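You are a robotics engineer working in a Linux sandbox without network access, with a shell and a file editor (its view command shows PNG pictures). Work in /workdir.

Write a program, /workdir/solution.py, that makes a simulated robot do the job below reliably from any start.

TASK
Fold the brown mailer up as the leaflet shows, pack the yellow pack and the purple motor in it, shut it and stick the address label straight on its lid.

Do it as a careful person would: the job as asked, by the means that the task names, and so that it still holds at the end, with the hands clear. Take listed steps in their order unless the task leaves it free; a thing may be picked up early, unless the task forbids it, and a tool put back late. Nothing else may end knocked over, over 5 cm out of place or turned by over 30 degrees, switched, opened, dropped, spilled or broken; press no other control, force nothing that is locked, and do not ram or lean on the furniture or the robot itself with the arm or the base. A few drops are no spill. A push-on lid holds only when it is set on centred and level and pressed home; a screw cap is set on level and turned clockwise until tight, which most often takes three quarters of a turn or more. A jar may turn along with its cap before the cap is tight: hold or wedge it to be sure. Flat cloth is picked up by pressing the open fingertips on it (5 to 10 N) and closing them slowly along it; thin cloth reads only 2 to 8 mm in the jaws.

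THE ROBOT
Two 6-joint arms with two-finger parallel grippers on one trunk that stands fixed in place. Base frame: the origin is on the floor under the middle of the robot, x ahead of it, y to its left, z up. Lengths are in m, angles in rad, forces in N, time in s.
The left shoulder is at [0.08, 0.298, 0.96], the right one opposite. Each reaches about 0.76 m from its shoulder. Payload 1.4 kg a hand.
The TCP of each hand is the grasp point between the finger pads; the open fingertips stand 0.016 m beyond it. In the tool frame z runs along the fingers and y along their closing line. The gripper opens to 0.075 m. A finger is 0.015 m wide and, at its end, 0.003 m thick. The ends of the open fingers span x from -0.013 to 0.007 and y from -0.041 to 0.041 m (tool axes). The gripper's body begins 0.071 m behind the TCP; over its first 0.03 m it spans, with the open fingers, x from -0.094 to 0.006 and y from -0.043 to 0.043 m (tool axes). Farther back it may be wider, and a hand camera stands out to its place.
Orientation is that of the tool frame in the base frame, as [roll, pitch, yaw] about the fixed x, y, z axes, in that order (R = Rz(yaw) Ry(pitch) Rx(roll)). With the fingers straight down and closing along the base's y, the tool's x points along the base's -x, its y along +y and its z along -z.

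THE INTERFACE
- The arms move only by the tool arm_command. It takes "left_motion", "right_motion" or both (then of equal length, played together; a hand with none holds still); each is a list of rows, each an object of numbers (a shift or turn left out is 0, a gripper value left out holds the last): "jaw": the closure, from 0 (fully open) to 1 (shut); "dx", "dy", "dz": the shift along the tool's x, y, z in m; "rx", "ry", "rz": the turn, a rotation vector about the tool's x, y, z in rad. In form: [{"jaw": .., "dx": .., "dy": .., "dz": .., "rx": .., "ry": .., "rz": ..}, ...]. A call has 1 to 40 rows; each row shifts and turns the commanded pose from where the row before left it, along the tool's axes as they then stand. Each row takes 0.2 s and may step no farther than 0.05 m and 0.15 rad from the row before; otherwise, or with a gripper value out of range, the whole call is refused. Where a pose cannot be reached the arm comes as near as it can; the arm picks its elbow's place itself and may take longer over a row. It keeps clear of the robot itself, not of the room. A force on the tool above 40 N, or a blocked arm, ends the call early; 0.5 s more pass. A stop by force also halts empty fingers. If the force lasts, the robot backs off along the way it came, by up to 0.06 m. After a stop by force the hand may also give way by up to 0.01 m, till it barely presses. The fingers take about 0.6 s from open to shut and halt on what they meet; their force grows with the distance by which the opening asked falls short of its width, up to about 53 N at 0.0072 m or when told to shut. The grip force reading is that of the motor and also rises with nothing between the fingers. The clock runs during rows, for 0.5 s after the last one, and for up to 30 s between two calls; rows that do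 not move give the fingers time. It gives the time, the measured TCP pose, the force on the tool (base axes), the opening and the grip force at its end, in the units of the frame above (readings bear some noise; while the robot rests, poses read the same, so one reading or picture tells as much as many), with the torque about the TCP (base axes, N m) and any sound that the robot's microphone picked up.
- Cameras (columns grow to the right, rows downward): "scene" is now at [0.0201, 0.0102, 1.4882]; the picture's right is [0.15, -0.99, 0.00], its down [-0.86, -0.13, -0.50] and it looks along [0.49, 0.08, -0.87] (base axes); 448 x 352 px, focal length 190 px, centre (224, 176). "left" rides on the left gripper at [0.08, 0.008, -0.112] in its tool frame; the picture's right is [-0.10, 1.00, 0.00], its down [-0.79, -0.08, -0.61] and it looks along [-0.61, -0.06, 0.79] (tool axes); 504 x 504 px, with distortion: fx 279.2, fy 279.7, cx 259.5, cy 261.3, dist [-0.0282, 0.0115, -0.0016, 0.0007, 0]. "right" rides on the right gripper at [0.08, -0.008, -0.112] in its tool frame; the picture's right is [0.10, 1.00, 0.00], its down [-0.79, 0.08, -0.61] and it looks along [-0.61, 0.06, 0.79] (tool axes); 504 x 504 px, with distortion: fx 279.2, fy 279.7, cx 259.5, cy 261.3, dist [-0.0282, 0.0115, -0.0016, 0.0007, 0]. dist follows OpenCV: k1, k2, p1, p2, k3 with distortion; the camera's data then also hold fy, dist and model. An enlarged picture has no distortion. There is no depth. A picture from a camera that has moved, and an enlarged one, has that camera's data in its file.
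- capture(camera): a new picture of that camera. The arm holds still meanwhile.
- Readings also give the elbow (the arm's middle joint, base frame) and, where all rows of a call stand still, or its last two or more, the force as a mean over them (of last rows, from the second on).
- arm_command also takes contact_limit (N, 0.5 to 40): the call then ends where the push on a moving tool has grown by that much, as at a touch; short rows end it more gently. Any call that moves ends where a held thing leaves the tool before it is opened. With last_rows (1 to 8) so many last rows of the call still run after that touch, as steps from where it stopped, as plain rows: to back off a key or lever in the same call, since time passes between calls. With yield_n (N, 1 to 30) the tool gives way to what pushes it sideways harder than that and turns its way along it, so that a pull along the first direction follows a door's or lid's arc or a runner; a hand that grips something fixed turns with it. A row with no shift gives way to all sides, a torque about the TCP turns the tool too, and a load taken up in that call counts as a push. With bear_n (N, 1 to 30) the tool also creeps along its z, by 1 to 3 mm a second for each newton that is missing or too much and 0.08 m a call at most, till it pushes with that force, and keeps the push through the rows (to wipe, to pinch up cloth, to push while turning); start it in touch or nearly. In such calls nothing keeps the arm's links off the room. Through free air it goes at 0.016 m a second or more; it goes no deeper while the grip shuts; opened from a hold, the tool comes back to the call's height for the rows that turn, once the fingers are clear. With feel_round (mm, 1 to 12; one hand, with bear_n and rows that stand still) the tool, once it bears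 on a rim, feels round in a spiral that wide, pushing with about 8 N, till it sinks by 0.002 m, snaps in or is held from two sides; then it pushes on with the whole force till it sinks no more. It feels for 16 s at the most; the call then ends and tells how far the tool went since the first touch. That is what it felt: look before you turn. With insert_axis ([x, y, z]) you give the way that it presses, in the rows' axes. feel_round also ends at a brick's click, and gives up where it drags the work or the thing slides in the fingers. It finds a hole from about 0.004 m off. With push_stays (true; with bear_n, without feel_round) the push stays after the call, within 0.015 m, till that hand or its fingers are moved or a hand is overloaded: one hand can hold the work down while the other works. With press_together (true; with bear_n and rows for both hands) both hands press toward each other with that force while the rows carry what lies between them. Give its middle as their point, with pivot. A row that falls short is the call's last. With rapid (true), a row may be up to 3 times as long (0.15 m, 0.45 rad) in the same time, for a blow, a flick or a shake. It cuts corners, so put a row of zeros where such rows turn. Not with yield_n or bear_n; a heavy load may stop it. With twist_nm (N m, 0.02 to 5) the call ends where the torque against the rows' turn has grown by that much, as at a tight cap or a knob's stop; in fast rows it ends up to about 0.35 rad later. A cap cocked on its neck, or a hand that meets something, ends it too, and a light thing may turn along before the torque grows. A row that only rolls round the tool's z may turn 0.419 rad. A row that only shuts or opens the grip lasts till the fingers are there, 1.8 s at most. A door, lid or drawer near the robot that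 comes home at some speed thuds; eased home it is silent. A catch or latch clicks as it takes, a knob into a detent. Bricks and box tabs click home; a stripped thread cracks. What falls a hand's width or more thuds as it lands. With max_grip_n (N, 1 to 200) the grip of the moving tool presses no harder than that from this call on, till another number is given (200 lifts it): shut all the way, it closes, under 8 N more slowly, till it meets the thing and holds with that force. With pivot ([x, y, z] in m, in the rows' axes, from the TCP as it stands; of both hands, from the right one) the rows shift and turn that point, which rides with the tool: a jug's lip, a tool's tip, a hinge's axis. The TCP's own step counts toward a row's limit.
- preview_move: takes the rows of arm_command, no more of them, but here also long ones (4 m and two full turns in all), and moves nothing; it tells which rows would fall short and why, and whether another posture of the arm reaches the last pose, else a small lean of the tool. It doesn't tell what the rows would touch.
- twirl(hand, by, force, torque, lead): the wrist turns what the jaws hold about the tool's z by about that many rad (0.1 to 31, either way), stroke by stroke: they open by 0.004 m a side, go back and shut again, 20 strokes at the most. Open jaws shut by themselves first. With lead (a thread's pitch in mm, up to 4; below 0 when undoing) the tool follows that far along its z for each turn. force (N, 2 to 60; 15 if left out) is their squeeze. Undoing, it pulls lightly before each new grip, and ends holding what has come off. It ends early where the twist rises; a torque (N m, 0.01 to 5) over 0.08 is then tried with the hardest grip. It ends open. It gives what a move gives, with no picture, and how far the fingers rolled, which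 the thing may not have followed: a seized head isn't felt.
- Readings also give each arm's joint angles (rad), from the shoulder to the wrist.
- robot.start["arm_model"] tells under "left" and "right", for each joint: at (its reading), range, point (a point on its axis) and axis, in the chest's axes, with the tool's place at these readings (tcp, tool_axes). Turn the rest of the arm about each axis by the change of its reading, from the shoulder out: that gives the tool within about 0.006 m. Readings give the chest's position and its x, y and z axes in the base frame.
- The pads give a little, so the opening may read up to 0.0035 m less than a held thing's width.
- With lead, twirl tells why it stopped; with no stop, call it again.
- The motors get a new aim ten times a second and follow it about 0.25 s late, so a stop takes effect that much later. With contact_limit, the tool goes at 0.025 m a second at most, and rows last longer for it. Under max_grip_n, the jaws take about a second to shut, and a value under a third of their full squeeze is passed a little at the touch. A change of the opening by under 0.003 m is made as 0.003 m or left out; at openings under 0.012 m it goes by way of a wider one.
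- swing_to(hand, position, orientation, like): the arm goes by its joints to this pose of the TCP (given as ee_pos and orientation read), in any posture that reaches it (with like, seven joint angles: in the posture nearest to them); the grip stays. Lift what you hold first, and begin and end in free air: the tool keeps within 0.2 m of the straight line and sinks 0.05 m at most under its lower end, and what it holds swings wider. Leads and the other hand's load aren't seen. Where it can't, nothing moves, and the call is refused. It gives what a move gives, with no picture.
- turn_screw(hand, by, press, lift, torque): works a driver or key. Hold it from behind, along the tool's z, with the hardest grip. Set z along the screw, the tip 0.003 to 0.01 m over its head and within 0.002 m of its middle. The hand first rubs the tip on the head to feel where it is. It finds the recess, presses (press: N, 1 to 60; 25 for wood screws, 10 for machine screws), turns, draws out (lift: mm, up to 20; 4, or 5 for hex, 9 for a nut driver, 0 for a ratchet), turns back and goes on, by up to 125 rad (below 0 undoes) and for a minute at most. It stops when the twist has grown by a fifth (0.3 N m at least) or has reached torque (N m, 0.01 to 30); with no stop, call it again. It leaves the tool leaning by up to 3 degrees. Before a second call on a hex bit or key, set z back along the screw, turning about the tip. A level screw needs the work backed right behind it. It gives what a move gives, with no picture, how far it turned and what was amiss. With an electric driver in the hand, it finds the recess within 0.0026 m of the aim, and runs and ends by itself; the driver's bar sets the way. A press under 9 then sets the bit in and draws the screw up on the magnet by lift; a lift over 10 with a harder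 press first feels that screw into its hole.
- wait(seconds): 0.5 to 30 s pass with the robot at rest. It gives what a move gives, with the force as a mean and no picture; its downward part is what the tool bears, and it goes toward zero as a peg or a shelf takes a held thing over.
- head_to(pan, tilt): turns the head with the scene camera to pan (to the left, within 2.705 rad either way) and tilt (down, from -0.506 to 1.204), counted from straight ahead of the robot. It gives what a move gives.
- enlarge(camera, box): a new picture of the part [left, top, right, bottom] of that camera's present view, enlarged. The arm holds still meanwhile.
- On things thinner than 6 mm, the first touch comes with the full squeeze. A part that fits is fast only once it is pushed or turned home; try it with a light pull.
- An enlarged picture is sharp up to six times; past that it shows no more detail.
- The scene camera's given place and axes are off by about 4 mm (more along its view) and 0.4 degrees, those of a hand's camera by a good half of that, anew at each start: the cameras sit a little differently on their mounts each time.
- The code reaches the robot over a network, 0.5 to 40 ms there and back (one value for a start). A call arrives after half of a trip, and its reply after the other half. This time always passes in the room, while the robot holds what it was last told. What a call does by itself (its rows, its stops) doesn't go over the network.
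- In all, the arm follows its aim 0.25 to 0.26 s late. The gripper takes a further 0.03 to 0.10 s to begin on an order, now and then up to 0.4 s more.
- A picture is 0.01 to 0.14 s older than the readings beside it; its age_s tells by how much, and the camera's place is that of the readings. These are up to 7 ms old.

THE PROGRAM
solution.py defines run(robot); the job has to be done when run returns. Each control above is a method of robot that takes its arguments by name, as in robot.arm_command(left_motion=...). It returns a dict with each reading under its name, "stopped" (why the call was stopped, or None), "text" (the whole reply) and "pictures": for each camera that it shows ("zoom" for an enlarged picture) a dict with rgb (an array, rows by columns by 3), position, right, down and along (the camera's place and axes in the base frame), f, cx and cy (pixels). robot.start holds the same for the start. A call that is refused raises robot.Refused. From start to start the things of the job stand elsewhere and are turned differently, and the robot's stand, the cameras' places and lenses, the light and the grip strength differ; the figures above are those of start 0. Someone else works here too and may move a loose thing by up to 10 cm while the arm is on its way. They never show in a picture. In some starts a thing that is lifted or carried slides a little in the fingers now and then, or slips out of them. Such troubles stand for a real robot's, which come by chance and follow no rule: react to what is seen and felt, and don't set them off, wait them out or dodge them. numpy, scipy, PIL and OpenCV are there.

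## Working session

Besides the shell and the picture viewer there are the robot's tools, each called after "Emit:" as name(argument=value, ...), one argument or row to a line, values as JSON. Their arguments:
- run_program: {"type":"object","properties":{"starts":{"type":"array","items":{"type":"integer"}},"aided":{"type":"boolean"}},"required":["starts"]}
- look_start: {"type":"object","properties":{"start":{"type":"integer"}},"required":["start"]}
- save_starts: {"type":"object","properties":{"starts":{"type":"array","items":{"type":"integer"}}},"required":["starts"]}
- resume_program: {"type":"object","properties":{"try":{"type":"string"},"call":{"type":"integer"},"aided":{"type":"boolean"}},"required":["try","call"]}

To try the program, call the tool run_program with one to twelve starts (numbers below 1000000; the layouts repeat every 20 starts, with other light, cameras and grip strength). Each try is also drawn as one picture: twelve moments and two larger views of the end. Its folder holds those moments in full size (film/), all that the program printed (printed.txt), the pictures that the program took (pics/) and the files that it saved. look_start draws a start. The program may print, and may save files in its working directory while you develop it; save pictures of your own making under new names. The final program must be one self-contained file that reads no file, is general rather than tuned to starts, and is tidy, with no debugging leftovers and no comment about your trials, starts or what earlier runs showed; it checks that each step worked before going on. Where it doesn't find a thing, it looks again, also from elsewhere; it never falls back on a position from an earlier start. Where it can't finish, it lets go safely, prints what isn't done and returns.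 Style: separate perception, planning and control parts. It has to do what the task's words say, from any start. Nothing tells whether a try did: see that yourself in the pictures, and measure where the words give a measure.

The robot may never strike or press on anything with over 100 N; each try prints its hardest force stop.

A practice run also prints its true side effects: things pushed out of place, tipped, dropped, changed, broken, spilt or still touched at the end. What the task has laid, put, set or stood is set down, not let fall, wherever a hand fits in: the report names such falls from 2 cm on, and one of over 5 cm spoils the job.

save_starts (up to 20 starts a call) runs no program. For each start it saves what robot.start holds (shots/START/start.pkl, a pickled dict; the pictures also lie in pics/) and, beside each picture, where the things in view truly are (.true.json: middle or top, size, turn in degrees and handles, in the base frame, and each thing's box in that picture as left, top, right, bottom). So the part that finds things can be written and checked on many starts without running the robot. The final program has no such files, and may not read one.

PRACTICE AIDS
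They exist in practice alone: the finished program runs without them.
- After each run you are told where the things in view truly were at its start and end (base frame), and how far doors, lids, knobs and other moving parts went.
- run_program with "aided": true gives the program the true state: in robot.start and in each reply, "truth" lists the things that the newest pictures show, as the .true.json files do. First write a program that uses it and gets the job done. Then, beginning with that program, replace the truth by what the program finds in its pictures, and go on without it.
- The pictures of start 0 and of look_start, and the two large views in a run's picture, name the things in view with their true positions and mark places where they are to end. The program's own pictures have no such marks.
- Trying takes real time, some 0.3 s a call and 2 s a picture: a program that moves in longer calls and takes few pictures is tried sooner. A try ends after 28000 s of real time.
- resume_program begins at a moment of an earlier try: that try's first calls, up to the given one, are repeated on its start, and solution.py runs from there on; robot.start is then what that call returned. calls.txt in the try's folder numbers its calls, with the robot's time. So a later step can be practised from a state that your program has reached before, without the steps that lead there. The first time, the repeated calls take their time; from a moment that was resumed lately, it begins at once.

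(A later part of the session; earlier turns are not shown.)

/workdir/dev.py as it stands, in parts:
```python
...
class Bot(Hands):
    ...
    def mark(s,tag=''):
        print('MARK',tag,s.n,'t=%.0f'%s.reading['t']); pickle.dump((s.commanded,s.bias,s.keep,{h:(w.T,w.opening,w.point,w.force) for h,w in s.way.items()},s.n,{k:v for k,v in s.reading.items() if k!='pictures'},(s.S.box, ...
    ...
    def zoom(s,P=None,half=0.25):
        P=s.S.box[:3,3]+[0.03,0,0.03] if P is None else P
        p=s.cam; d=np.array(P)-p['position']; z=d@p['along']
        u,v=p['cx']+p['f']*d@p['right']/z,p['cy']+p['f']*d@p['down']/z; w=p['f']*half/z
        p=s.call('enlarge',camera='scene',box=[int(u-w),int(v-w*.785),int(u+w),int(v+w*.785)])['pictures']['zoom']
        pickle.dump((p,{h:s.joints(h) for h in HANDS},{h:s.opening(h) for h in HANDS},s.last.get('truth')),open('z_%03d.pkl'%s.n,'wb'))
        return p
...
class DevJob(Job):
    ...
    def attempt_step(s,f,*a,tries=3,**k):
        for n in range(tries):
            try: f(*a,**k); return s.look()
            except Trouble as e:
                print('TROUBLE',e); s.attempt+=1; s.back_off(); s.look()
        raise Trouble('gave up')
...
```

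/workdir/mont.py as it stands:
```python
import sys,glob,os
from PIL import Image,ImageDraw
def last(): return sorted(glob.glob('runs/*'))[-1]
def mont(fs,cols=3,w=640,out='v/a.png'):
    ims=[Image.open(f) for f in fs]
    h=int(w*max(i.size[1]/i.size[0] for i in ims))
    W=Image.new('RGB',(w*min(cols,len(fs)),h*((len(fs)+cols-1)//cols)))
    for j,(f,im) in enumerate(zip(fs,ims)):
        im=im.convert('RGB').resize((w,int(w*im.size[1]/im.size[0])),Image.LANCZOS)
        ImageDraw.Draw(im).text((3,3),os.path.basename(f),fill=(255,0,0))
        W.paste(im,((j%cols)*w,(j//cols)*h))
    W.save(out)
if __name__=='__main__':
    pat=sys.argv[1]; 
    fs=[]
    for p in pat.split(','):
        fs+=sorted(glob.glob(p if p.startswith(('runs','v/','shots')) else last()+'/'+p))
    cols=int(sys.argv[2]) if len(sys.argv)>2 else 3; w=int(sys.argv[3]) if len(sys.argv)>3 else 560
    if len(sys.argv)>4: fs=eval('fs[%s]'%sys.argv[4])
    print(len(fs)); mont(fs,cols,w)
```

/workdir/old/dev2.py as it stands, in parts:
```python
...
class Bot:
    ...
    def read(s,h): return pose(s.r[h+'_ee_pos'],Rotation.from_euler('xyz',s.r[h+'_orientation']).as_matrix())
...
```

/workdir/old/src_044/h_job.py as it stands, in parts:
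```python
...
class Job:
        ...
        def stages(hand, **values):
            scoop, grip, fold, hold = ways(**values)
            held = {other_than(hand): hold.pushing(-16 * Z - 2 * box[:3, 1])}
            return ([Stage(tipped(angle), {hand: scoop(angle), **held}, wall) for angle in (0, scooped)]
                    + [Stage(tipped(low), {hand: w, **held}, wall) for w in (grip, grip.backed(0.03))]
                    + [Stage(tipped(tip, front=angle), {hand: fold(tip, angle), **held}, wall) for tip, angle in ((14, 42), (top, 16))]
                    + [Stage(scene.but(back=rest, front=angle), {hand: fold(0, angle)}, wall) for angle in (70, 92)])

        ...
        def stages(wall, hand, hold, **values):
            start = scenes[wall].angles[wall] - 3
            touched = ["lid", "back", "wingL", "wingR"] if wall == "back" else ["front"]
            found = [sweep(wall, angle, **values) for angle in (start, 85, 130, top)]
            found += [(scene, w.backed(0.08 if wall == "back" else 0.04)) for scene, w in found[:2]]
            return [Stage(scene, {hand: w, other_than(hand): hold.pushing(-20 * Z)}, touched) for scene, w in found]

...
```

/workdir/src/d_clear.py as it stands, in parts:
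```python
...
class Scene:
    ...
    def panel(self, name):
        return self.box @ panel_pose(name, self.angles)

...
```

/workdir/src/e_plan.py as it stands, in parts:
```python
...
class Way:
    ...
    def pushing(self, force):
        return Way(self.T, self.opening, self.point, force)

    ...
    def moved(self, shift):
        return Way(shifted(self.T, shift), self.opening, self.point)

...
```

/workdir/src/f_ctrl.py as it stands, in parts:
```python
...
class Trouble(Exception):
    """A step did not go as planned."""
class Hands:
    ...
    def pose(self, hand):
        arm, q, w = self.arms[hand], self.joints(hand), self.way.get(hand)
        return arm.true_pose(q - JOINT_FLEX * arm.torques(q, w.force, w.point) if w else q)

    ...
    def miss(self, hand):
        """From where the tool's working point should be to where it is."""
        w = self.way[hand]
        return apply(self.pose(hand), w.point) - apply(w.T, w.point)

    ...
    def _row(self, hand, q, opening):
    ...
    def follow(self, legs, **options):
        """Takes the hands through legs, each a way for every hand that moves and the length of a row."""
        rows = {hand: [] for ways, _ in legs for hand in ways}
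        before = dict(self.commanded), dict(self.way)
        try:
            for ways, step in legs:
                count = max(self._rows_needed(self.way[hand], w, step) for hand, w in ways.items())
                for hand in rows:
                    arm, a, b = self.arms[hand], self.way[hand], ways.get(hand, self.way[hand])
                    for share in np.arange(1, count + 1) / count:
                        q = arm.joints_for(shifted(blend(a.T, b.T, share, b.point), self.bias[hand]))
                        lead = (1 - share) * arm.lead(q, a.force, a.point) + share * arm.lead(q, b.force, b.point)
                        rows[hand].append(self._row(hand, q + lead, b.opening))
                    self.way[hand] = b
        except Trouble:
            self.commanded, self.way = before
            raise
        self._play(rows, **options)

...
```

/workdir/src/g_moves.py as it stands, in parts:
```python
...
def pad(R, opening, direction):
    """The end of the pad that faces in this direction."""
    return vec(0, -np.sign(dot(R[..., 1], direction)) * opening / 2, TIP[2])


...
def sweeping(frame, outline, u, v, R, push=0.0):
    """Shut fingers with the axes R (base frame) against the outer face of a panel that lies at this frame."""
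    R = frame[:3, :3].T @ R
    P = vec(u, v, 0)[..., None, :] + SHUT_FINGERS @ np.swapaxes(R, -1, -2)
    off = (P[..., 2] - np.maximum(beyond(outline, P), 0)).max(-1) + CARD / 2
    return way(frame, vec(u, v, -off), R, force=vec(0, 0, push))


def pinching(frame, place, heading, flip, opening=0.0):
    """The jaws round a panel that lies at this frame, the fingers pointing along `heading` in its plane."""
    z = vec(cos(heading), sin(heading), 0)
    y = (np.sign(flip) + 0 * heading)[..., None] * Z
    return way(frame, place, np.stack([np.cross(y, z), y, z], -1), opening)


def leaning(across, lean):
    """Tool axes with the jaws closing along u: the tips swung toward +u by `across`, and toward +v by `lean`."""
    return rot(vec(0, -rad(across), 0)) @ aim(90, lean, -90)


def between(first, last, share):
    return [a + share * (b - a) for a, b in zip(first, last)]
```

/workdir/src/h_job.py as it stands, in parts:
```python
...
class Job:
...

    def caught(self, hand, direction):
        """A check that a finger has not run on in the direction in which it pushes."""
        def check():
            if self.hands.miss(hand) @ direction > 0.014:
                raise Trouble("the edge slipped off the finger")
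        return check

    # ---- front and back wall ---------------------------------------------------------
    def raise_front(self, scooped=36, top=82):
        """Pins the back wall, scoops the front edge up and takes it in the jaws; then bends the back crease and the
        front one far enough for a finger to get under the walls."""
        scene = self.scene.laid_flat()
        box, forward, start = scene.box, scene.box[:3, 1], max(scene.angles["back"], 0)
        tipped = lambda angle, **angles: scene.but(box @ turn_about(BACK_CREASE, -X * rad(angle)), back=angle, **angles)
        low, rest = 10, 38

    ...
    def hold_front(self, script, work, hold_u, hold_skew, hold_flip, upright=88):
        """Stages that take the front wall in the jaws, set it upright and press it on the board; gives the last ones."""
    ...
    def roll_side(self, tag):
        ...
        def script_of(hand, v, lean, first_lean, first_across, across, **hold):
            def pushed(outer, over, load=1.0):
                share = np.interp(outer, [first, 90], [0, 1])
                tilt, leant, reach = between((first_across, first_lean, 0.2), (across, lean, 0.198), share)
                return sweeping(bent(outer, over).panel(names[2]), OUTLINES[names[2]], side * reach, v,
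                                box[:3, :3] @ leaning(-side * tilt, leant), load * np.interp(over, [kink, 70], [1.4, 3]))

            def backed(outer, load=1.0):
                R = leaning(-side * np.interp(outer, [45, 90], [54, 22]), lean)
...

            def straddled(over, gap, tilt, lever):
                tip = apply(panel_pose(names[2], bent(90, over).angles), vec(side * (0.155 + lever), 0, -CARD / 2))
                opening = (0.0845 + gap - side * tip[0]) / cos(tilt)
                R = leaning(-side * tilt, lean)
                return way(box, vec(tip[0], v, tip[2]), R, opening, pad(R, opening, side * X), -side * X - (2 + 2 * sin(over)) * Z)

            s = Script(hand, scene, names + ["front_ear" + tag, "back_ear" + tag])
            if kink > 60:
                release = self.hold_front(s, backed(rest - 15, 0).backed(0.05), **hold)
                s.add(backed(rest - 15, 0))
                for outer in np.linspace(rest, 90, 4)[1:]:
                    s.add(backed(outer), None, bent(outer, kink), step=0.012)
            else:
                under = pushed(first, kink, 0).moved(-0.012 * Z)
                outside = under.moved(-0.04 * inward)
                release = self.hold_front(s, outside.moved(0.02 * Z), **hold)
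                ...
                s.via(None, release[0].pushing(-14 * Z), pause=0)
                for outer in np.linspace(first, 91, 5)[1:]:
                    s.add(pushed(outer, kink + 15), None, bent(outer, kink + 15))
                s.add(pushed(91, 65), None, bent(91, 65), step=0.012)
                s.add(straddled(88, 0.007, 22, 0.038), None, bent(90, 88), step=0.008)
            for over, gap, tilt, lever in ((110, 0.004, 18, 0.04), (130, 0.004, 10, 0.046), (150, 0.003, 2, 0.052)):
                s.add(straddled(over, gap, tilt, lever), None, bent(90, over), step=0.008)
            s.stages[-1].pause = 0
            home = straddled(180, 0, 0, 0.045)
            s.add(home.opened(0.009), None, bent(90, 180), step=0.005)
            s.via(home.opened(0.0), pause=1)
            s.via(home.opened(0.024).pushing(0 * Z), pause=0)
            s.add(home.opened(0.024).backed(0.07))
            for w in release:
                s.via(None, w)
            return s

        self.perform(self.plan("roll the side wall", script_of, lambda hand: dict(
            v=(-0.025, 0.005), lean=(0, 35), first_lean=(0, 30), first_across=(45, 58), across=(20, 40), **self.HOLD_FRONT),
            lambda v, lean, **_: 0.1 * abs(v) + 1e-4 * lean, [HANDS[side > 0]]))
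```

```bash
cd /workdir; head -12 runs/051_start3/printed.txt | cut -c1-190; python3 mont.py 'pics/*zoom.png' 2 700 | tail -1
```

```text
plan roll the side wall left v=-4.75e-05 lean=3.55 first_lean=11.6 first_across=53.5 across=27.6 hold_u=0.0548 hold_skew=20.6 hold_flip=-0.419 room 12 cost 2 6.9s
1 o0/30 back=60 beL=83 front=81 feL=91 innerL=-0 outerL=0 topL=0 | 406 -10 -85.0 t0 l err[1, 0, 1] F[0, 0, 0] r err[-1, 2, 1] F[1, -1, 0]
2 o0/3 back=61 beL=83 front=82 feL=91 innerL=-0 outerL=0 topL=0 | 406 -9 -85.0 t0 l err[1, 0, 1] F[0, -1, 1] r err[0, 1, 0] F[1, 1, 1]
3 o0/3 back=61 beL=83 front=88 feL=91 innerL=-0 outerL=0 topL=0 | 406 -10 -85.0 t0 l err[1, 0, 1] F[1, 0, 0] r err[0, 1, 0] F[1, 0, 12]
7 o0/3 back=61 beL=83 front=88 feL=91 innerL=7 outerL=20 topL=8 | 405 -10 -85.0 t1 l err[3, -3, 1] F[0, -1, -2] r err[0, -1, 0] F[0, -1, 1]
8 o0/3 back=61 beL=83 front=88 feL=91 innerL=8 outerL=20 topL=8 | 404 -10 -85.0 t0 l err[3, -3, 1] F[-1, -1, -1] r err[-1, -1, 0] F[0, -1, 14]
17 o38/3 back=63 beL=114 front=88 feL=91 innerL=16 outerL=90 topL=82 | 404 -11 -85.0 t0 l err[31, 0, 46] F[0, -3, 18] r err[-1, -1, 0] F[0, 0, 12]
19 o0/3 back=63 beL=114 front=88 feL=100 innerL=20 outerL=91 topL=80 | 404 -11 -85.0 t0 l err[25, 1, 42] F[-1, -2, 17] r err[0, -1, 0] F[1, 1, 14]
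20 o23/3 back=63 beL=113 front=88 feL=94 innerL=22 outerL=90 topL=78 | 404 -11 -85.0 t0 l err[37, 0, 44] F[2, -1, 16] r err[0, -1, 0] F[1, 0, 14]
25 o24/30 back=62 beL=80 front=81 feL=91 innerL=14 outerL=68 topL=72 | 404 -11 -85.0 t0 l err[3, -4, -2] F[0, -1, 0] r err[-1, -2, -3] F[0, 0, -1]
look t=228 back=62 beL=80 front=81 feL=91 innerL=8 outerL=50 topL=45 wingL=-14 wingR=8 | 404 -11 -85.0 t0
MARK  73 t=228
4
```

View /workdir/v/a.png

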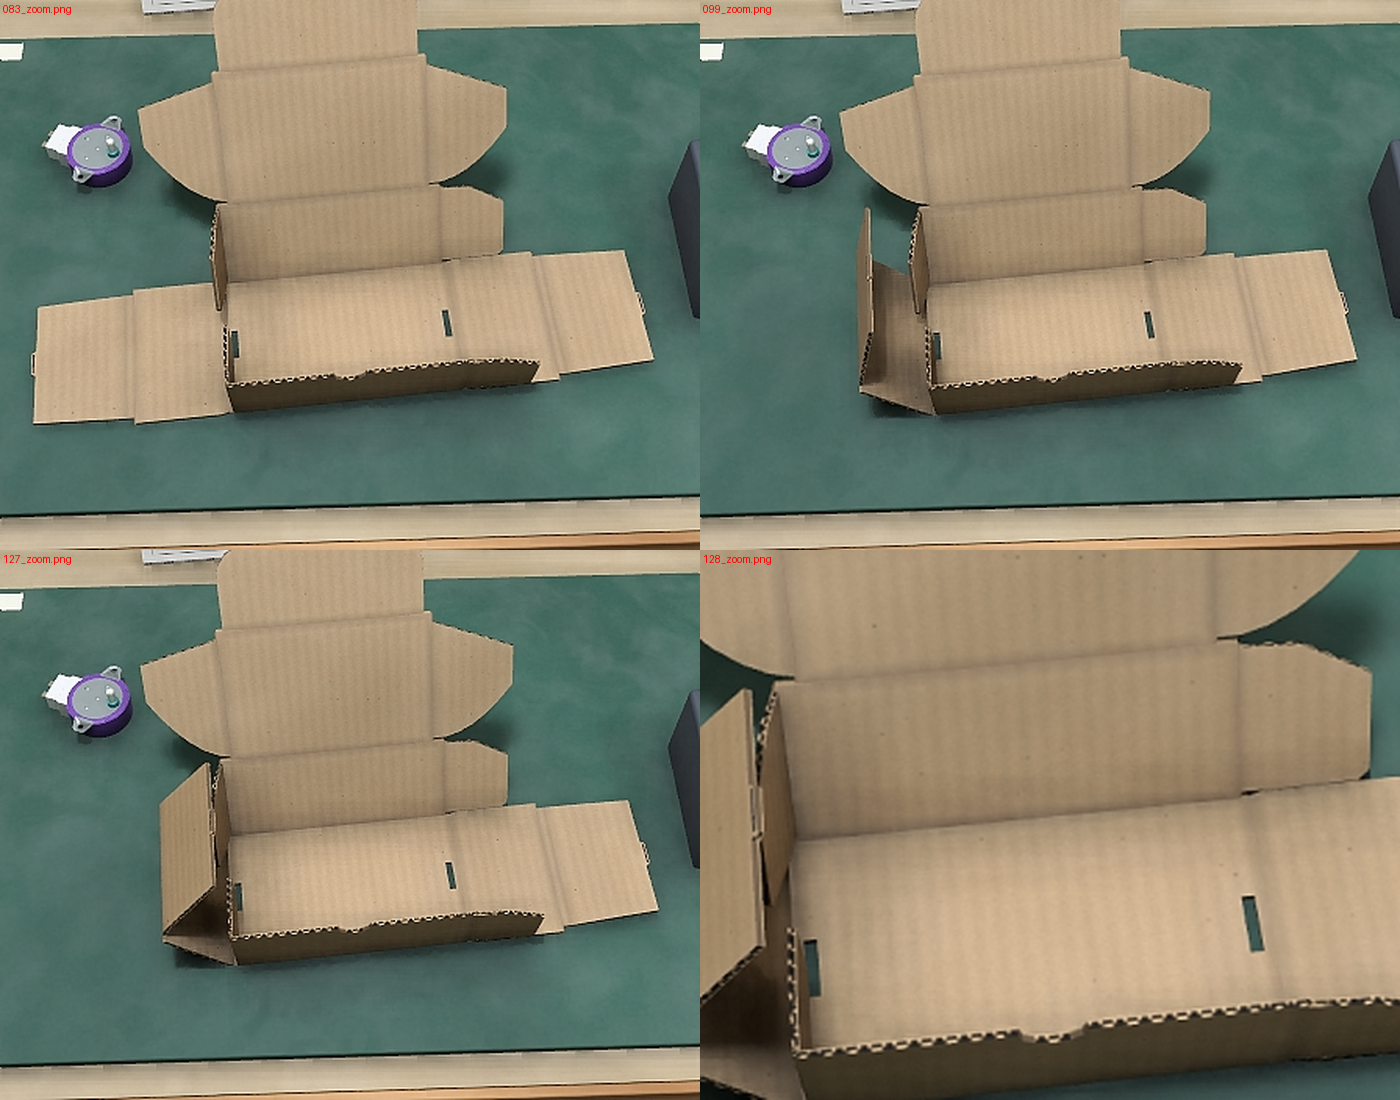

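```bash
cd /workdir && python3 - <<'E'
s=open('src/h_job.py').read()
a=s.index('            def pushed(outer, over, load=1.0):'); b=s.index('            def straddled(')
s=s[:a]+'''            def pushed(outer, over, load=1.0):
                tilt, leant = between((first_across, first_lean), (across, lean), np.interp(outer, [50, 90], [0, 1]))
                shut = sweeping(bent(outer, over).panel(names[2]), OUTLINES[names[2]], side * 0.199, v,
                                box[:3, :3] @ leaning(-side * tilt, leant), load * np.interp(over, [kink, kink + 50], [1.4, 2.8]))
                return with_one_finger(shut, np.interp(outer, [24, 55], [0.012, 0.07]), inward)

'''+s[b:]
a=s.index('            if kink > 60:'); b=s.index('            home = straddled(180')
s=s[:a]+'''            under = pushed(first, kink - 18, 0)
            outside = under.moved(-0.04 * inward)
            release = self.hold_front(s, outside.moved(0.02 * Z), **hold)
            if rest + kink / 2 < first:
                s.via(None, release[0].moved(0 * Z))
                s.add(outside, Way(tipping @ release[0].T), s.scene.but(tipping @ box))
                s.add(under)
                s.add(pushed(first, kink + 10), release[0].pushing(-2 * Z), bent(first, kink + 10), step=0.008, pause=0)
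                s.via(None, release[0].pushing(-14 * Z), pause=0)
            else:
                s.add(under)
            for outer in np.linspace(first, 91, 5)[1:]:
                s.add(pushed(outer, kink + 12), None, bent(outer, kink + 12))
            for over in np.linspace(kink + 12, max(kink + 12, 88), 3)[1:]:
                s.add(pushed(91, over), None, bent(90, over), step=0.012)
            for over, gap, tilt, lever in ((112, 0.004, 18, 0.04), (130, 0.004, 10, 0.046), (150, 0.003, 2, 0.052)):
                s.add(straddled(over, gap, tilt, lever), None, bent(90, over), step=0.008)
            s.stages[-1].pause, s.stages[-1].check = 0, self.arrived(hand, 0.02, "the fingers did not get round the side wall")
'''+s[b:]
s=s.replace('''    # ---- front and back wall ---''','''    def arrived(self, hand, within, otherwise):
        def check():
            if np.linalg.norm(self.hands.miss(hand)) > within:
                raise Trouble(otherwise)
        return check

    # ---- front and back wall ---''').replace("across=(20, 40)","across=(25, 40)")
open('src/h_job.py','w').write(s)
s=open('src/g_moves.py').read()
s=s.replace('''def pinching(''','''def with_one_finger(shut, opening, direction):
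    """The way of shut fingers, made by the one of the open fingers that lies toward this direction."""
    point = pad(shut.T[..., :3, :3], opening, -direction)
    return Way(shut.T @ pose(TIP - point), opening, point, shut.force)


def pinching(''')
open('src/g_moves.py','w').write(s)
s=open('src/f_ctrl.py').read()
s=s.replace("rows[hand].append(self._row(hand, q + lead, b.opening))","rows[hand].append(self._row(hand, q + lead, a.opening + share * (b.opening - a.opening)))")
open('src/f_ctrl.py','w').write(s)
E
cat > solution.py <<'E'
exec(open('/workdir/dev.py').read())
def run(robot):
    j=DevJob(robot,3); j.watch='back front_earL back_earL outerL topL innerL'; j.slow=True
    j.attempt_step(j.roll_side,'L',tries=2); j.b.mark()
    j.b.zoom(half=0.12)
E
WHY=1 python3 dry.py 3 runs/048_start3/mark_3_191.70.pkl | cut -c1-150 
```

```text
plan roll the side wall left v=4.08e-05 lean=4.98 first_lean=0 first_across=57.1 across=32.1 hold_u=0.0539 hold_skew=21.7 hold_flip=-0.991 room 12 cos
    0 l sl0.30/0.30 all33 fl33 tr96 pack52 | r sl0.37/0.37 all91 fl98 tr128 front_earR91 arms 219/225
    1 l sl0.30/0.30 all33 fl33 tr96 pack52 | r sl0.51/0.51 all42 fl57 tr118 front_earR42 arms 188/195
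    5 l sl0.30/0.30 all13 fl13 tr96 pack45 | r sl0.50/0.50 all19 fl79 tr143 front19 arms 239/235
    6 l sl0.28/0.28 all13 fl13 tr100 innerL31 | r sl0.50/0.50 all19 fl79 tr143 front19 arms 206/211
    7 l sl0.28/0.24 all23 fl50 tr101 innerL23 | r sl0.59/0.60 all19 fl60 tr133 front19 arms 153/152
    9 l sl0.28/0.25 all29 fl57 tr103 innerL29 | r sl0.59/0.65 all19 fl60 tr111 front19 arms 134/116
    10 l sl0.37/0.34 all36 fl62 tr106 innerL36 | r sl0.59/0.65 all19 fl60 tr111 front19 arms 108/125
    11 l sl0.58/0.56 all37 fl84 tr113 innerL37 | r sl0.59/0.65 all19 fl60 tr111 front19 arms 83/100
    12 l sl0.55/0.55 all38 fl96 tr121 innerL38 | r sl0.59/0.65 all19 fl60 tr111 front19 arms 64/57
    13 l sl0.61/0.62 all30 fl82 tr113 innerL30 | r sl0.59/0.65 all19 fl60 tr111 front19 arms 45/43
    14 l sl0.69/0.70 all32 fl55 tr105 wingL32 | r sl0.59/0.65 all19 fl60 tr111 front19 arms 41/49
    15 l sl0.75/0.77 all30 fl58 tr109 wingL30 | r sl0.59/0.65 all19 fl60 tr111 front19 arms 28/43
    16 l sl0.82/0.84 all24 fl50 tr110 wingL24 | r sl0.59/0.65 all19 fl60 tr111 front19 arms 27/23
    17 l sl0.84/0.86 all19 fl40 tr112 back_earL19 | r sl0.59/0.65 all19 fl60 tr111 front19 arms 23/21
    18 l sl0.83/0.85 all12 fl39 tr113 back_earL12 | r sl0.59/0.65 all19 fl60 tr111 front19 arms 28/22
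    21 l sl0.62/0.62 all48 fl109 tr132 lid48 | r sl0.59/0.65 all19 fl60 tr111 front19 arms 30/37
MARK  85 t=223
dry ok t=223
```

```bash
cd /workdir && sed -i 's/under = pushed(first, kink - 18, 0)/under = pushed(first - 0.1 * kink, kink - 5 - 0.1 * kink, 0)/' src/h_job.py && WHY=1 python3 dry.py 3 runs/048_start3/mark_3_191.70.pkl | cut -c1-150 | head -6
```

```text
plan roll the side wall left v=3.83e-05 lean=4.31 first_lean=5.72 first_across=56.4 across=29 hold_u=0.0443 hold_skew=23.3 hold_flip=-0.572 room 12 co
    0 l sl0.29/0.29 all51 fl51 tr83 pack77 | r sl0.37/0.37 all91 fl97 tr128 front_earR91 arms 212/218
    1 l sl0.29/0.29 all51 fl51 tr83 pack77 | r sl0.51/0.51 all42 fl57 tr118 front_earR42 arms 182/188
    5 l sl0.29/0.29 all31 fl31 tr83 pack71 | r sl0.50/0.50 all19 fl80 tr142 front19 arms 227/222
    6 l sl0.29/0.29 all19 fl31 tr87 innerL19 | r sl0.50/0.50 all19 fl80 tr142 front19 arms 199/194
    7 l sl0.29/0.26 all25 fl49 tr88 innerL25 | r sl0.59/0.60 all19 fl60 tr132 front19 arms 154/154
```

Emit:
resume_program(
  try="048_start3",
  call=59,
  aided=true,
)

```text
start 3: the program ran to its end; ended at 238 s after 27 calls; force stops 0; side effects: none; picture: runs/052_start3/film.png
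truly, at the start (base frame, m): brown mailer middle [0.415, -0.01, 0.75], turned -90.0 degrees; yellow pack middle [0.58, 0.354, 0.762], turned -41.0 degrees; brown mailer inside top [0.419, -0.01, 0.752], turned -90.0 degrees; purple motor middle [0.569, 0.187, 0.767], turned 68.0 degrees; address label middle [0.418, -0.325, 0.824], turned -90.0 degrees; brown mailer left inner wall middle [0.415, 0.177, 0.75], turned to -0.0 degrees (shut 90.0, open 0.0); brown mailer left wall top middle [0.415, 0.142, 0.75], turned to -0.0 degrees (shut 90.0, open 0.0); brown mailer right front ear middle [0.332, -0.113, 0.75], turned to -0.0 degrees (shut 90.0, open 0.0); brown mailer left front ear middle [0.332, 0.093, 0.75], turned to -0.0 degrees (shut 90.0, open 0.0); brown mailer left outer wall middle [0.415, 0.106, 0.75], turned to -0.0 degrees (shut 90.0, open 0.0); brown mailer right wall top middle [0.415, -0.162, 0.75], turned to -0.0 degrees (shut 90.0, open 0.0); brown mailer right outer wall middle [0.415, -0.126, 0.75], turned to 0.0 degrees (shut 90.0, open 0.0); brown mailer right inner wall middle [0.415, -0.197, 0.75], turned to -0.0 degrees (shut 90.0, open 0.0); brown mailer front wall middle [0.331, -0.01, 0.75], turned to 0.0 degrees (shut 90.0, open 0.0); brown mailer left back ear middle [0.498, 0.093, 0.75], turned to 0.0 degrees (shut 90.0, open 0.0); brown mailer right back ear middle [0.498, -0.113, 0.75], turned to 0.0 degrees (shut 90.0, open 0.0)
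truly, at the end (base frame, m): brown mailer middle [0.404, -0.011, 0.75], turned -85.0 degrees; yellow pack middle [0.58, 0.354, 0.762], turned -41.0 degrees; brown mailer inside top [0.408, -0.01, 0.752], turned -85.0 degrees; purple motor middle [0.569, 0.187, 0.767], turned 68.0 degrees; address label middle [0.418, -0.325, 0.824], turned -90.0 degrees; label feeder middle [0.461, -0.325, 0.786], turned -90.0 degrees; brown mailer right inner wall middle [0.419, -0.197, 0.753], turned to 1.3 degrees (shut 90.0, open 0.0); brown mailer left wall top middle [0.394, 0.113, 0.805], turned to 36.4 degrees (shut 90.0, open 0.0); brown mailer right front ear middle [0.356, -0.117, 0.781], turned to -1.1 degrees (shut 90.0, open 0.0); brown mailer left inner wall middle [0.397, 0.085, 0.821], turned to 67.7 degrees (shut 90.0, open 0.0); brown mailer right wall top middle [0.417, -0.162, 0.751], turned to 1.2 degrees (shut 90.0, open 0.0); brown mailer left outer wall middle [0.396, 0.093, 0.776], turned to 51.2 degrees (shut 90.0, open 0.0); brown mailer left front ear middle [0.364, 0.067, 0.785], turned to 89.2 degrees (shut 90.0, open 0.0); brown mailer right outer wall middle [0.414, -0.126, 0.751], turned to 0.5 degrees (shut 90.0, open 0.0); brown mailer left lid wing middle [0.507, 0.093, 0.849], turned to -13.8 degrees (shut 90.0, open 0.0); brown mailer left back ear middle [0.444, 0.075, 0.789], turned to 83.3 degrees (shut 90.0, open 0.0)
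truly, parts that move: brown mailer left inner wall turns from 90 (shut) to 0 (open) degrees: -0 at the start, -0 to 114.8 on the way, 67.7 at the end; brown mailer left wall top turns from 90 (shut) to 0 (open) degrees: -0 at the start, -0 to 67.4 on the way, 36.4 at the end; brown mailer right front ear turns from 90 (shut) to 0 (open) degrees: -0 at the start, -1.1 to -0 on the way, -1.1 at the end; brown mailer left front ear turns from 90 (shut) to 0 (open) degrees: -0 at the start, -0 to 90.6 on the way, 89.2 at the end; brown mailer left outer wall turns from 90 (shut) to 0 (open) degrees: -0 at the start, -0 to 90.4 on the way, 51.2 at the end; brown mailer right wall top turns from 90 (shut) to 0 (open) degrees: -0 at the start, -0 to 2.3 on the way, 1.2 at the end; brown mailer right outer wall turns from 90 (shut) to 0 (open) degrees: 0 at the start, 0 to 2.6 on the way, 0.5 at the end; brown mailer right inner wall turns from 90 (shut) to 0 (open) degrees: -0 at the start, -0 to 2 on the way, 1.3 at the end
0 outerL=0 topL=0 | 405 -11 -85.0 t8 l err[0, -1, -1] F[0, 0, 1] r err[1, 0, -3] F[-1, 1, -1]
6 o12/3 back=61 beL=83 feL=91 innerL=1 outerL=2 topL=1 | 405 -11 -85.0 t8 l err[0, 0, -3] F[-2, 1, -1] r err[1, 0, -3] F[0, 0, 0]
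7 o12/3 back=61 beL=83 feL=91 innerL=7 outerL=21 topL=8 | 404 -10 -85.0 t0 l err[2, 0, 2] F[0, 0, 0] r err[-1, -1, 0] F[1, -1, 3]
8 o12/3 back=61 beL=83 feL=91 innerL=8 outerL=21 topL=8 | 404 -10 -85.0 t0 l err[2, 0, 2] F[-1, -1, -1] r err[0, -1, 0] F[1, 0, 14]
9 o43/3 back=61 beL=83 feL=91 innerL=7 outerL=40 topL=8 | 404 -10 -85.0 t0 l err[2, -1, 1] F[-3, 2, -2] r err[-1, -1, 0] F[1, -2, 15]
10 o71/3 back=61 beL=83 feL=91 innerL=7 outerL=58 topL=8 | 404 -10 -85.0 t0 l err[3, -2, 3] F[-2, 3, -2] r err[-1, -1, 0] F[0, -1, 15]
11 o71/3 back=61 beL=83 feL=91 innerL=7 outerL=75 topL=8 | 404 -10 -85.0 t0 l err[4, -2, 0] F[-1, -2, 0] r err[-1, -1, 0] F[0, -1, 15]
12 o71/3 back=61 beL=90 feL=91 innerL=7 outerL=90 topL=8 | 404 -10 -85.0 t0 l err[3, -2, 1] F[-1, -2, 0] r err[-1, -1, 0] F[0, -2, 14]
13 o71/3 back=61 beL=90 feL=91 innerL=14 outerL=90 topL=36 | 404 -10 -85.0 t0 l err[-2, -2, -1] F[-1, 1, 2] r err[-1, -1, 0] F[-1, -1, 14]
14 o71/3 back=61 beL=90 feL=91 innerL=17 outerL=90 topL=67 | 404 -10 -85.0 t0 l err[-2, -2, 0] F[-1, 1, 3] r err[0, -1, 0] F[0, -2, 14]
15 o52/3 back=61 beL=90 feL=91 innerL=46 outerL=90 topL=67 | 404 -10 -85.0 t0 l err[0, -2, 0] F[-1, -2, 2] r err[0, -1, 0] F[-1, 0, 14]
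16 o48/3 back=61 beL=89 feL=91 innerL=62 outerL=90 topL=67 | 404 -10 -85.0 t0 l err[3, -2, -1] F[0, -1, 2] r err[0, -1, 0] F[1, 0, 16]
17 o38/3 back=61 beL=89 feL=91 innerL=83 outerL=90 topL=65 | 404 -10 -85.0 t0 l err[3, 0, 0] F[1, -1, 2] r err[0, -1, 0] F[0, -1, 15]
18 o9/3 back=61 beL=90 feL=90 innerL=114 outerL=90 topL=65 | 404 -10 -85.0 t0 l err[1, -1, 0] F[1, 3, 1] r err[0, -1, 0] F[0, 0, 15]
19 o9/3 back=61 beL=90 feL=90 innerL=115 outerL=90 topL=65 | 404 -10 -85.0 t0 l err[2, -1, 0] F[0, 1, 3] r err[0, -1, 0] F[0, 0, 16]
20 o24/3 back=61 beL=89 feL=89 innerL=109 outerL=89 topL=59 | 404 -10 -85.0 t0 l err[2, 0, -1] F[1, 1, 0] r err[0, -1, 0] F[0, 0, 16]
21 o24/3 back=62 beL=83 feL=89 innerL=68 outerL=51 topL=36 | 404 -11 -85.0 t0 l err[1, 0, -2] F[0, -1, 0] r err[0, -1, 0] F[0, -1, 16]
25 o24/30 back=62 beL=83 feL=89 innerL=68 outerL=51 topL=36 | 404 -11 -85.0 t0 l err[0, -1, -2] F[0, 0, 0] r err[-1, -2, -4] F[0, -1, -1]
look t=238 back=62 beL=83 front=81 feL=89 innerL=68 outerL=51 topL=36 wingL=-14 wingR=8 | 404 -11 -85.0 t0
MARK  85 t=238
```

```bash
cd /workdir; grep -hE "front=1[3-9][0-9]" runs/04[2-7]_start3/printed.txt | cut -c1-170 | head -30; echo; grep -hE "back=" runs/048_start3/printed.txt | cut -c1-170 | sed -n '1,60p' | awk 'NR<14 || NR>28' | head -36
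```

```text
150 back=28 front=138 lid=-0 outerL=0 outerR=0 wingL=0 wingR=1 | 419 -10 -90.0 t0 l err[-4, 0, 0] F[0, -1, 21] r err[0, -8, 3] F[3, -7, 8]
176 back=28 front=144 lid=-0 outerL=0 outerR=0 wingL=0 wingR=1 | 419 -10 -90.0 t0 l err[-4, 0, 0] F[1, 0, 22] r err[-1, -14, 18] F[8, -16, 24]
a top front=132 feL=-2 feR=-2 | 420 -10 -90.0 t0 l err[-3, -1, 0] F[0, -2, 20] r err[1, 1, 1] F[-1, -2, 2]
b top front=131 feL=-2 feR=-2 | 420 -10 -90.0 t0 l err[-4, -2, -1] F[1, -1, 20] r err[2, 0, 1] F[1, -3, 3]
b dwelt front=132 feL=-2 feR=-2 | 420 -10 -90.0 t0 l err[-4, -2, -1] F[0, 0, 19] r err[1, 0, 2] F[0, -1, 2]
c top front=132 feL=-2 feR=-2 | 420 -10 -90.0 t0 l err[-4, -1, -1] F[1, -1, 20] r err[0, 0, 1] F[0, -2, 2]
d top front=140 feL=-5 feR=-5 | 420 -10 -90.0 t0 l err[-4, -1, -1] F[0, -1, 21] r err[1, -2, 1] F[3, -8, 9]
e top front=140 feL=-5 feR=-5 | 420 -10 -90.0 t0 l err[-4, -1, -1] F[0, 0, 20] r err[0, -1, 2] F[2, -5, 8]
e dwelt front=140 feL=-7 feR=-7 | 420 -10 -90.0 t0 l err[-4, -1, -1] F[1, 0, 20] r err[0, -1, 2] F[0, -4, 6]
f top front=140 feL=-5 feR=-5 | 421 -10 -90.0 t0 l err[-4, -1, -1] F[2, 0, 20] r err[1, 0, 2] F[1, -6, 8]
g top front=140 feL=-5 feR=-5 | 421 -10 -90.0 t0 l err[-4, -1, -1] F[1, 1, 20] r err[2, -1, 1] F[1, -6, 9]
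10 back=40 front=137 | 416 -10 -91.0 t0 l err[0, -3, 2] F[0, -4, 5] r err[-2, 0, -1] F[0, 0, 19]

3 back=40 front=81 lid=0 wingL=0 | 416 -10 -91.0 t0 l err[-1, -3, -1] F[1, -1, 23] r err[1, 0, 0] F[0, -1, 1]
11 back=135 front=81 lid=9 wingL=-19 | 416 -10 -91.0 t0 l err[-1, -3, -1] F[-2, 0, 23] r err[0, -1, -5] F[1, 0, 1]
18 back=79 front=81 lid=1 wingL=-14 | 406 -8 -84.0 t0 l err[0, -1, -3] F[-1, -1, -1] r err[-1, 0, -2] F[0, 1, -1]
look t=144 back=78 front=81 wingL=-14 wingR=8 | 406 -8 -84.0 t0
1 back=78 front=81 feL=-1 | 406 -8 -84.0 t0 l err[0, 0, 1] F[-1, 0, 1] r err[1, -1, -2] F[1, -1, 1]
2 back=78 front=81 feL=-1 | 406 -8 -84.0 t0 l err[0, 0, 1] F[0, 1, 0] r err[1, 0, -1] F[0, -1, 0]
3 back=77 front=87 feL=-1 | 406 -9 -84.0 t0 l err[0, 0, 1] F[0, 1, 0] r err[0, -1, -1] F[2, -2, 13]
10 back=77 front=88 feL=163 | 406 -9 -85.0 t0 l err[0, -7, 0] F[-1, 1, 0] r err[2, 0, -1] F[0, -2, 13]
19 back=77 front=81 feL=91 | 406 -9 -85.0 t0 l err[-1, -1, -2] F[0, 0, 0] r err[0, -1, -4] F[-1, 1, 0]
look t=167 back=77 front=81 feL=91 wingL=-14 wingR=8 | 406 -9 -85.0 t0
1 back=77 beL=-1 front=81 | 406 -9 -85.0 t0 l err[-1, 0, 1] F[-1, 0, 0] r err[0, -2, -1] F[0, -2, 1]
2 back=75 beL=-1 front=81 | 406 -9 -85.0 t0 l err[-1, 0, 1] F[0, 0, 0] r err[0, 0, 0] F[0, -1, 1]
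3 back=74 beL=-1 front=87 | 405 -9 -85.0 t0 l err[-1, 0, 1] F[-1, 0, 1] r err[0, 0, 0] F[2, -3, 14]
7 back=61 beL=83 front=88 feL=91 innerL=-0 outerL=-0 topL=0 | 406 -10 -85.0 t0 l err[1, 1, 1] F[-5, 0, 3] r err[-3, 0, 0] F[3, -1, 14]
8 back=61 beL=83 front=88 feL=91 innerL=-0 outerL=0 topL=1 | 406 -10 -85.0 t0 l err[1, 1, 2] F[-5, -1, 0] r err[-3, 0, 0] F[4, -1, 14]
13 back=61 beL=83 front=88 feL=91 innerL=-2 outerL=-0 topL=5 | 406 -10 -85.0 t0 l err[21, 3, -4] F[0, -2, 0] r err[-2, 0, 0] F[1, 0, 14]
look t=237 back=61 beL=83 front=81 feL=91 innerL=-2 topL=5 wingL=-14 wingR=8 | 406 -10 -85.0 t0
1 back=61 beL=83 front=81 feL=91 innerL=-2 outerL=-0 topL=5 | 406 -10 -85.0 t0 l err[1, -2, 3] F[0, 0, 0] r err[0, -1, 1] F[1, -1, 2]
2 back=61 beL=83 front=81 feL=91 innerL=-2 outerL=0 topL=5 | 407 -10 -85.0 t0 l err[1, -2, 3] F[0, -2, 0] r err[-1, 1, 2] F[1, 0, 1]
3 back=61 beL=83 front=88 feL=91 innerL=-2 outerL=0 topL=5 | 407 -10 -85.0 t0 l err[1, -2, 3] F[0, 0, 0] r err[-1, 2, 2] F[2, -2, 13]
5 back=62 beL=83 front=88 feL=91 innerL=-3 outerL=-0 topL=3 | 407 -10 -85.0 t0 l err[1, 0, 0] F[-1, -1, 3] r err[-1, 1, 2] F[1, -1, 14]
7 back=62 beL=83 front=88 feL=91 innerL=-3 outerL=-0 topL=3 | 407 -10 -85.0 t0 l err[1, 0, 0] F[-5, 0, 5] r err[-2, 1, 2] F[0, 1, 14]
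8 back=62 beL=83 front=88 feL=91 innerL=-3 outerL=-0 topL=4 | 407 -10 -85.0 t0 l err[1, 1, 2] F[-6, -1, -1] r err[-2, 1, 2] F[2, 0, 16]
13 back=61 beL=83 front=88 feL=91 innerL=-1 outerL=-0 topL=6 | 407 -10 -85.0 t0 l err[21, 5, -3] F[0, 1, 0] r err[-2, 1, 1] F[2, 0, 14]
look t=260 back=62 beL=83 front=76 feL=91 topL=6 wingL=-14 wingR=8 | 407 -10 -85.0 t0
```

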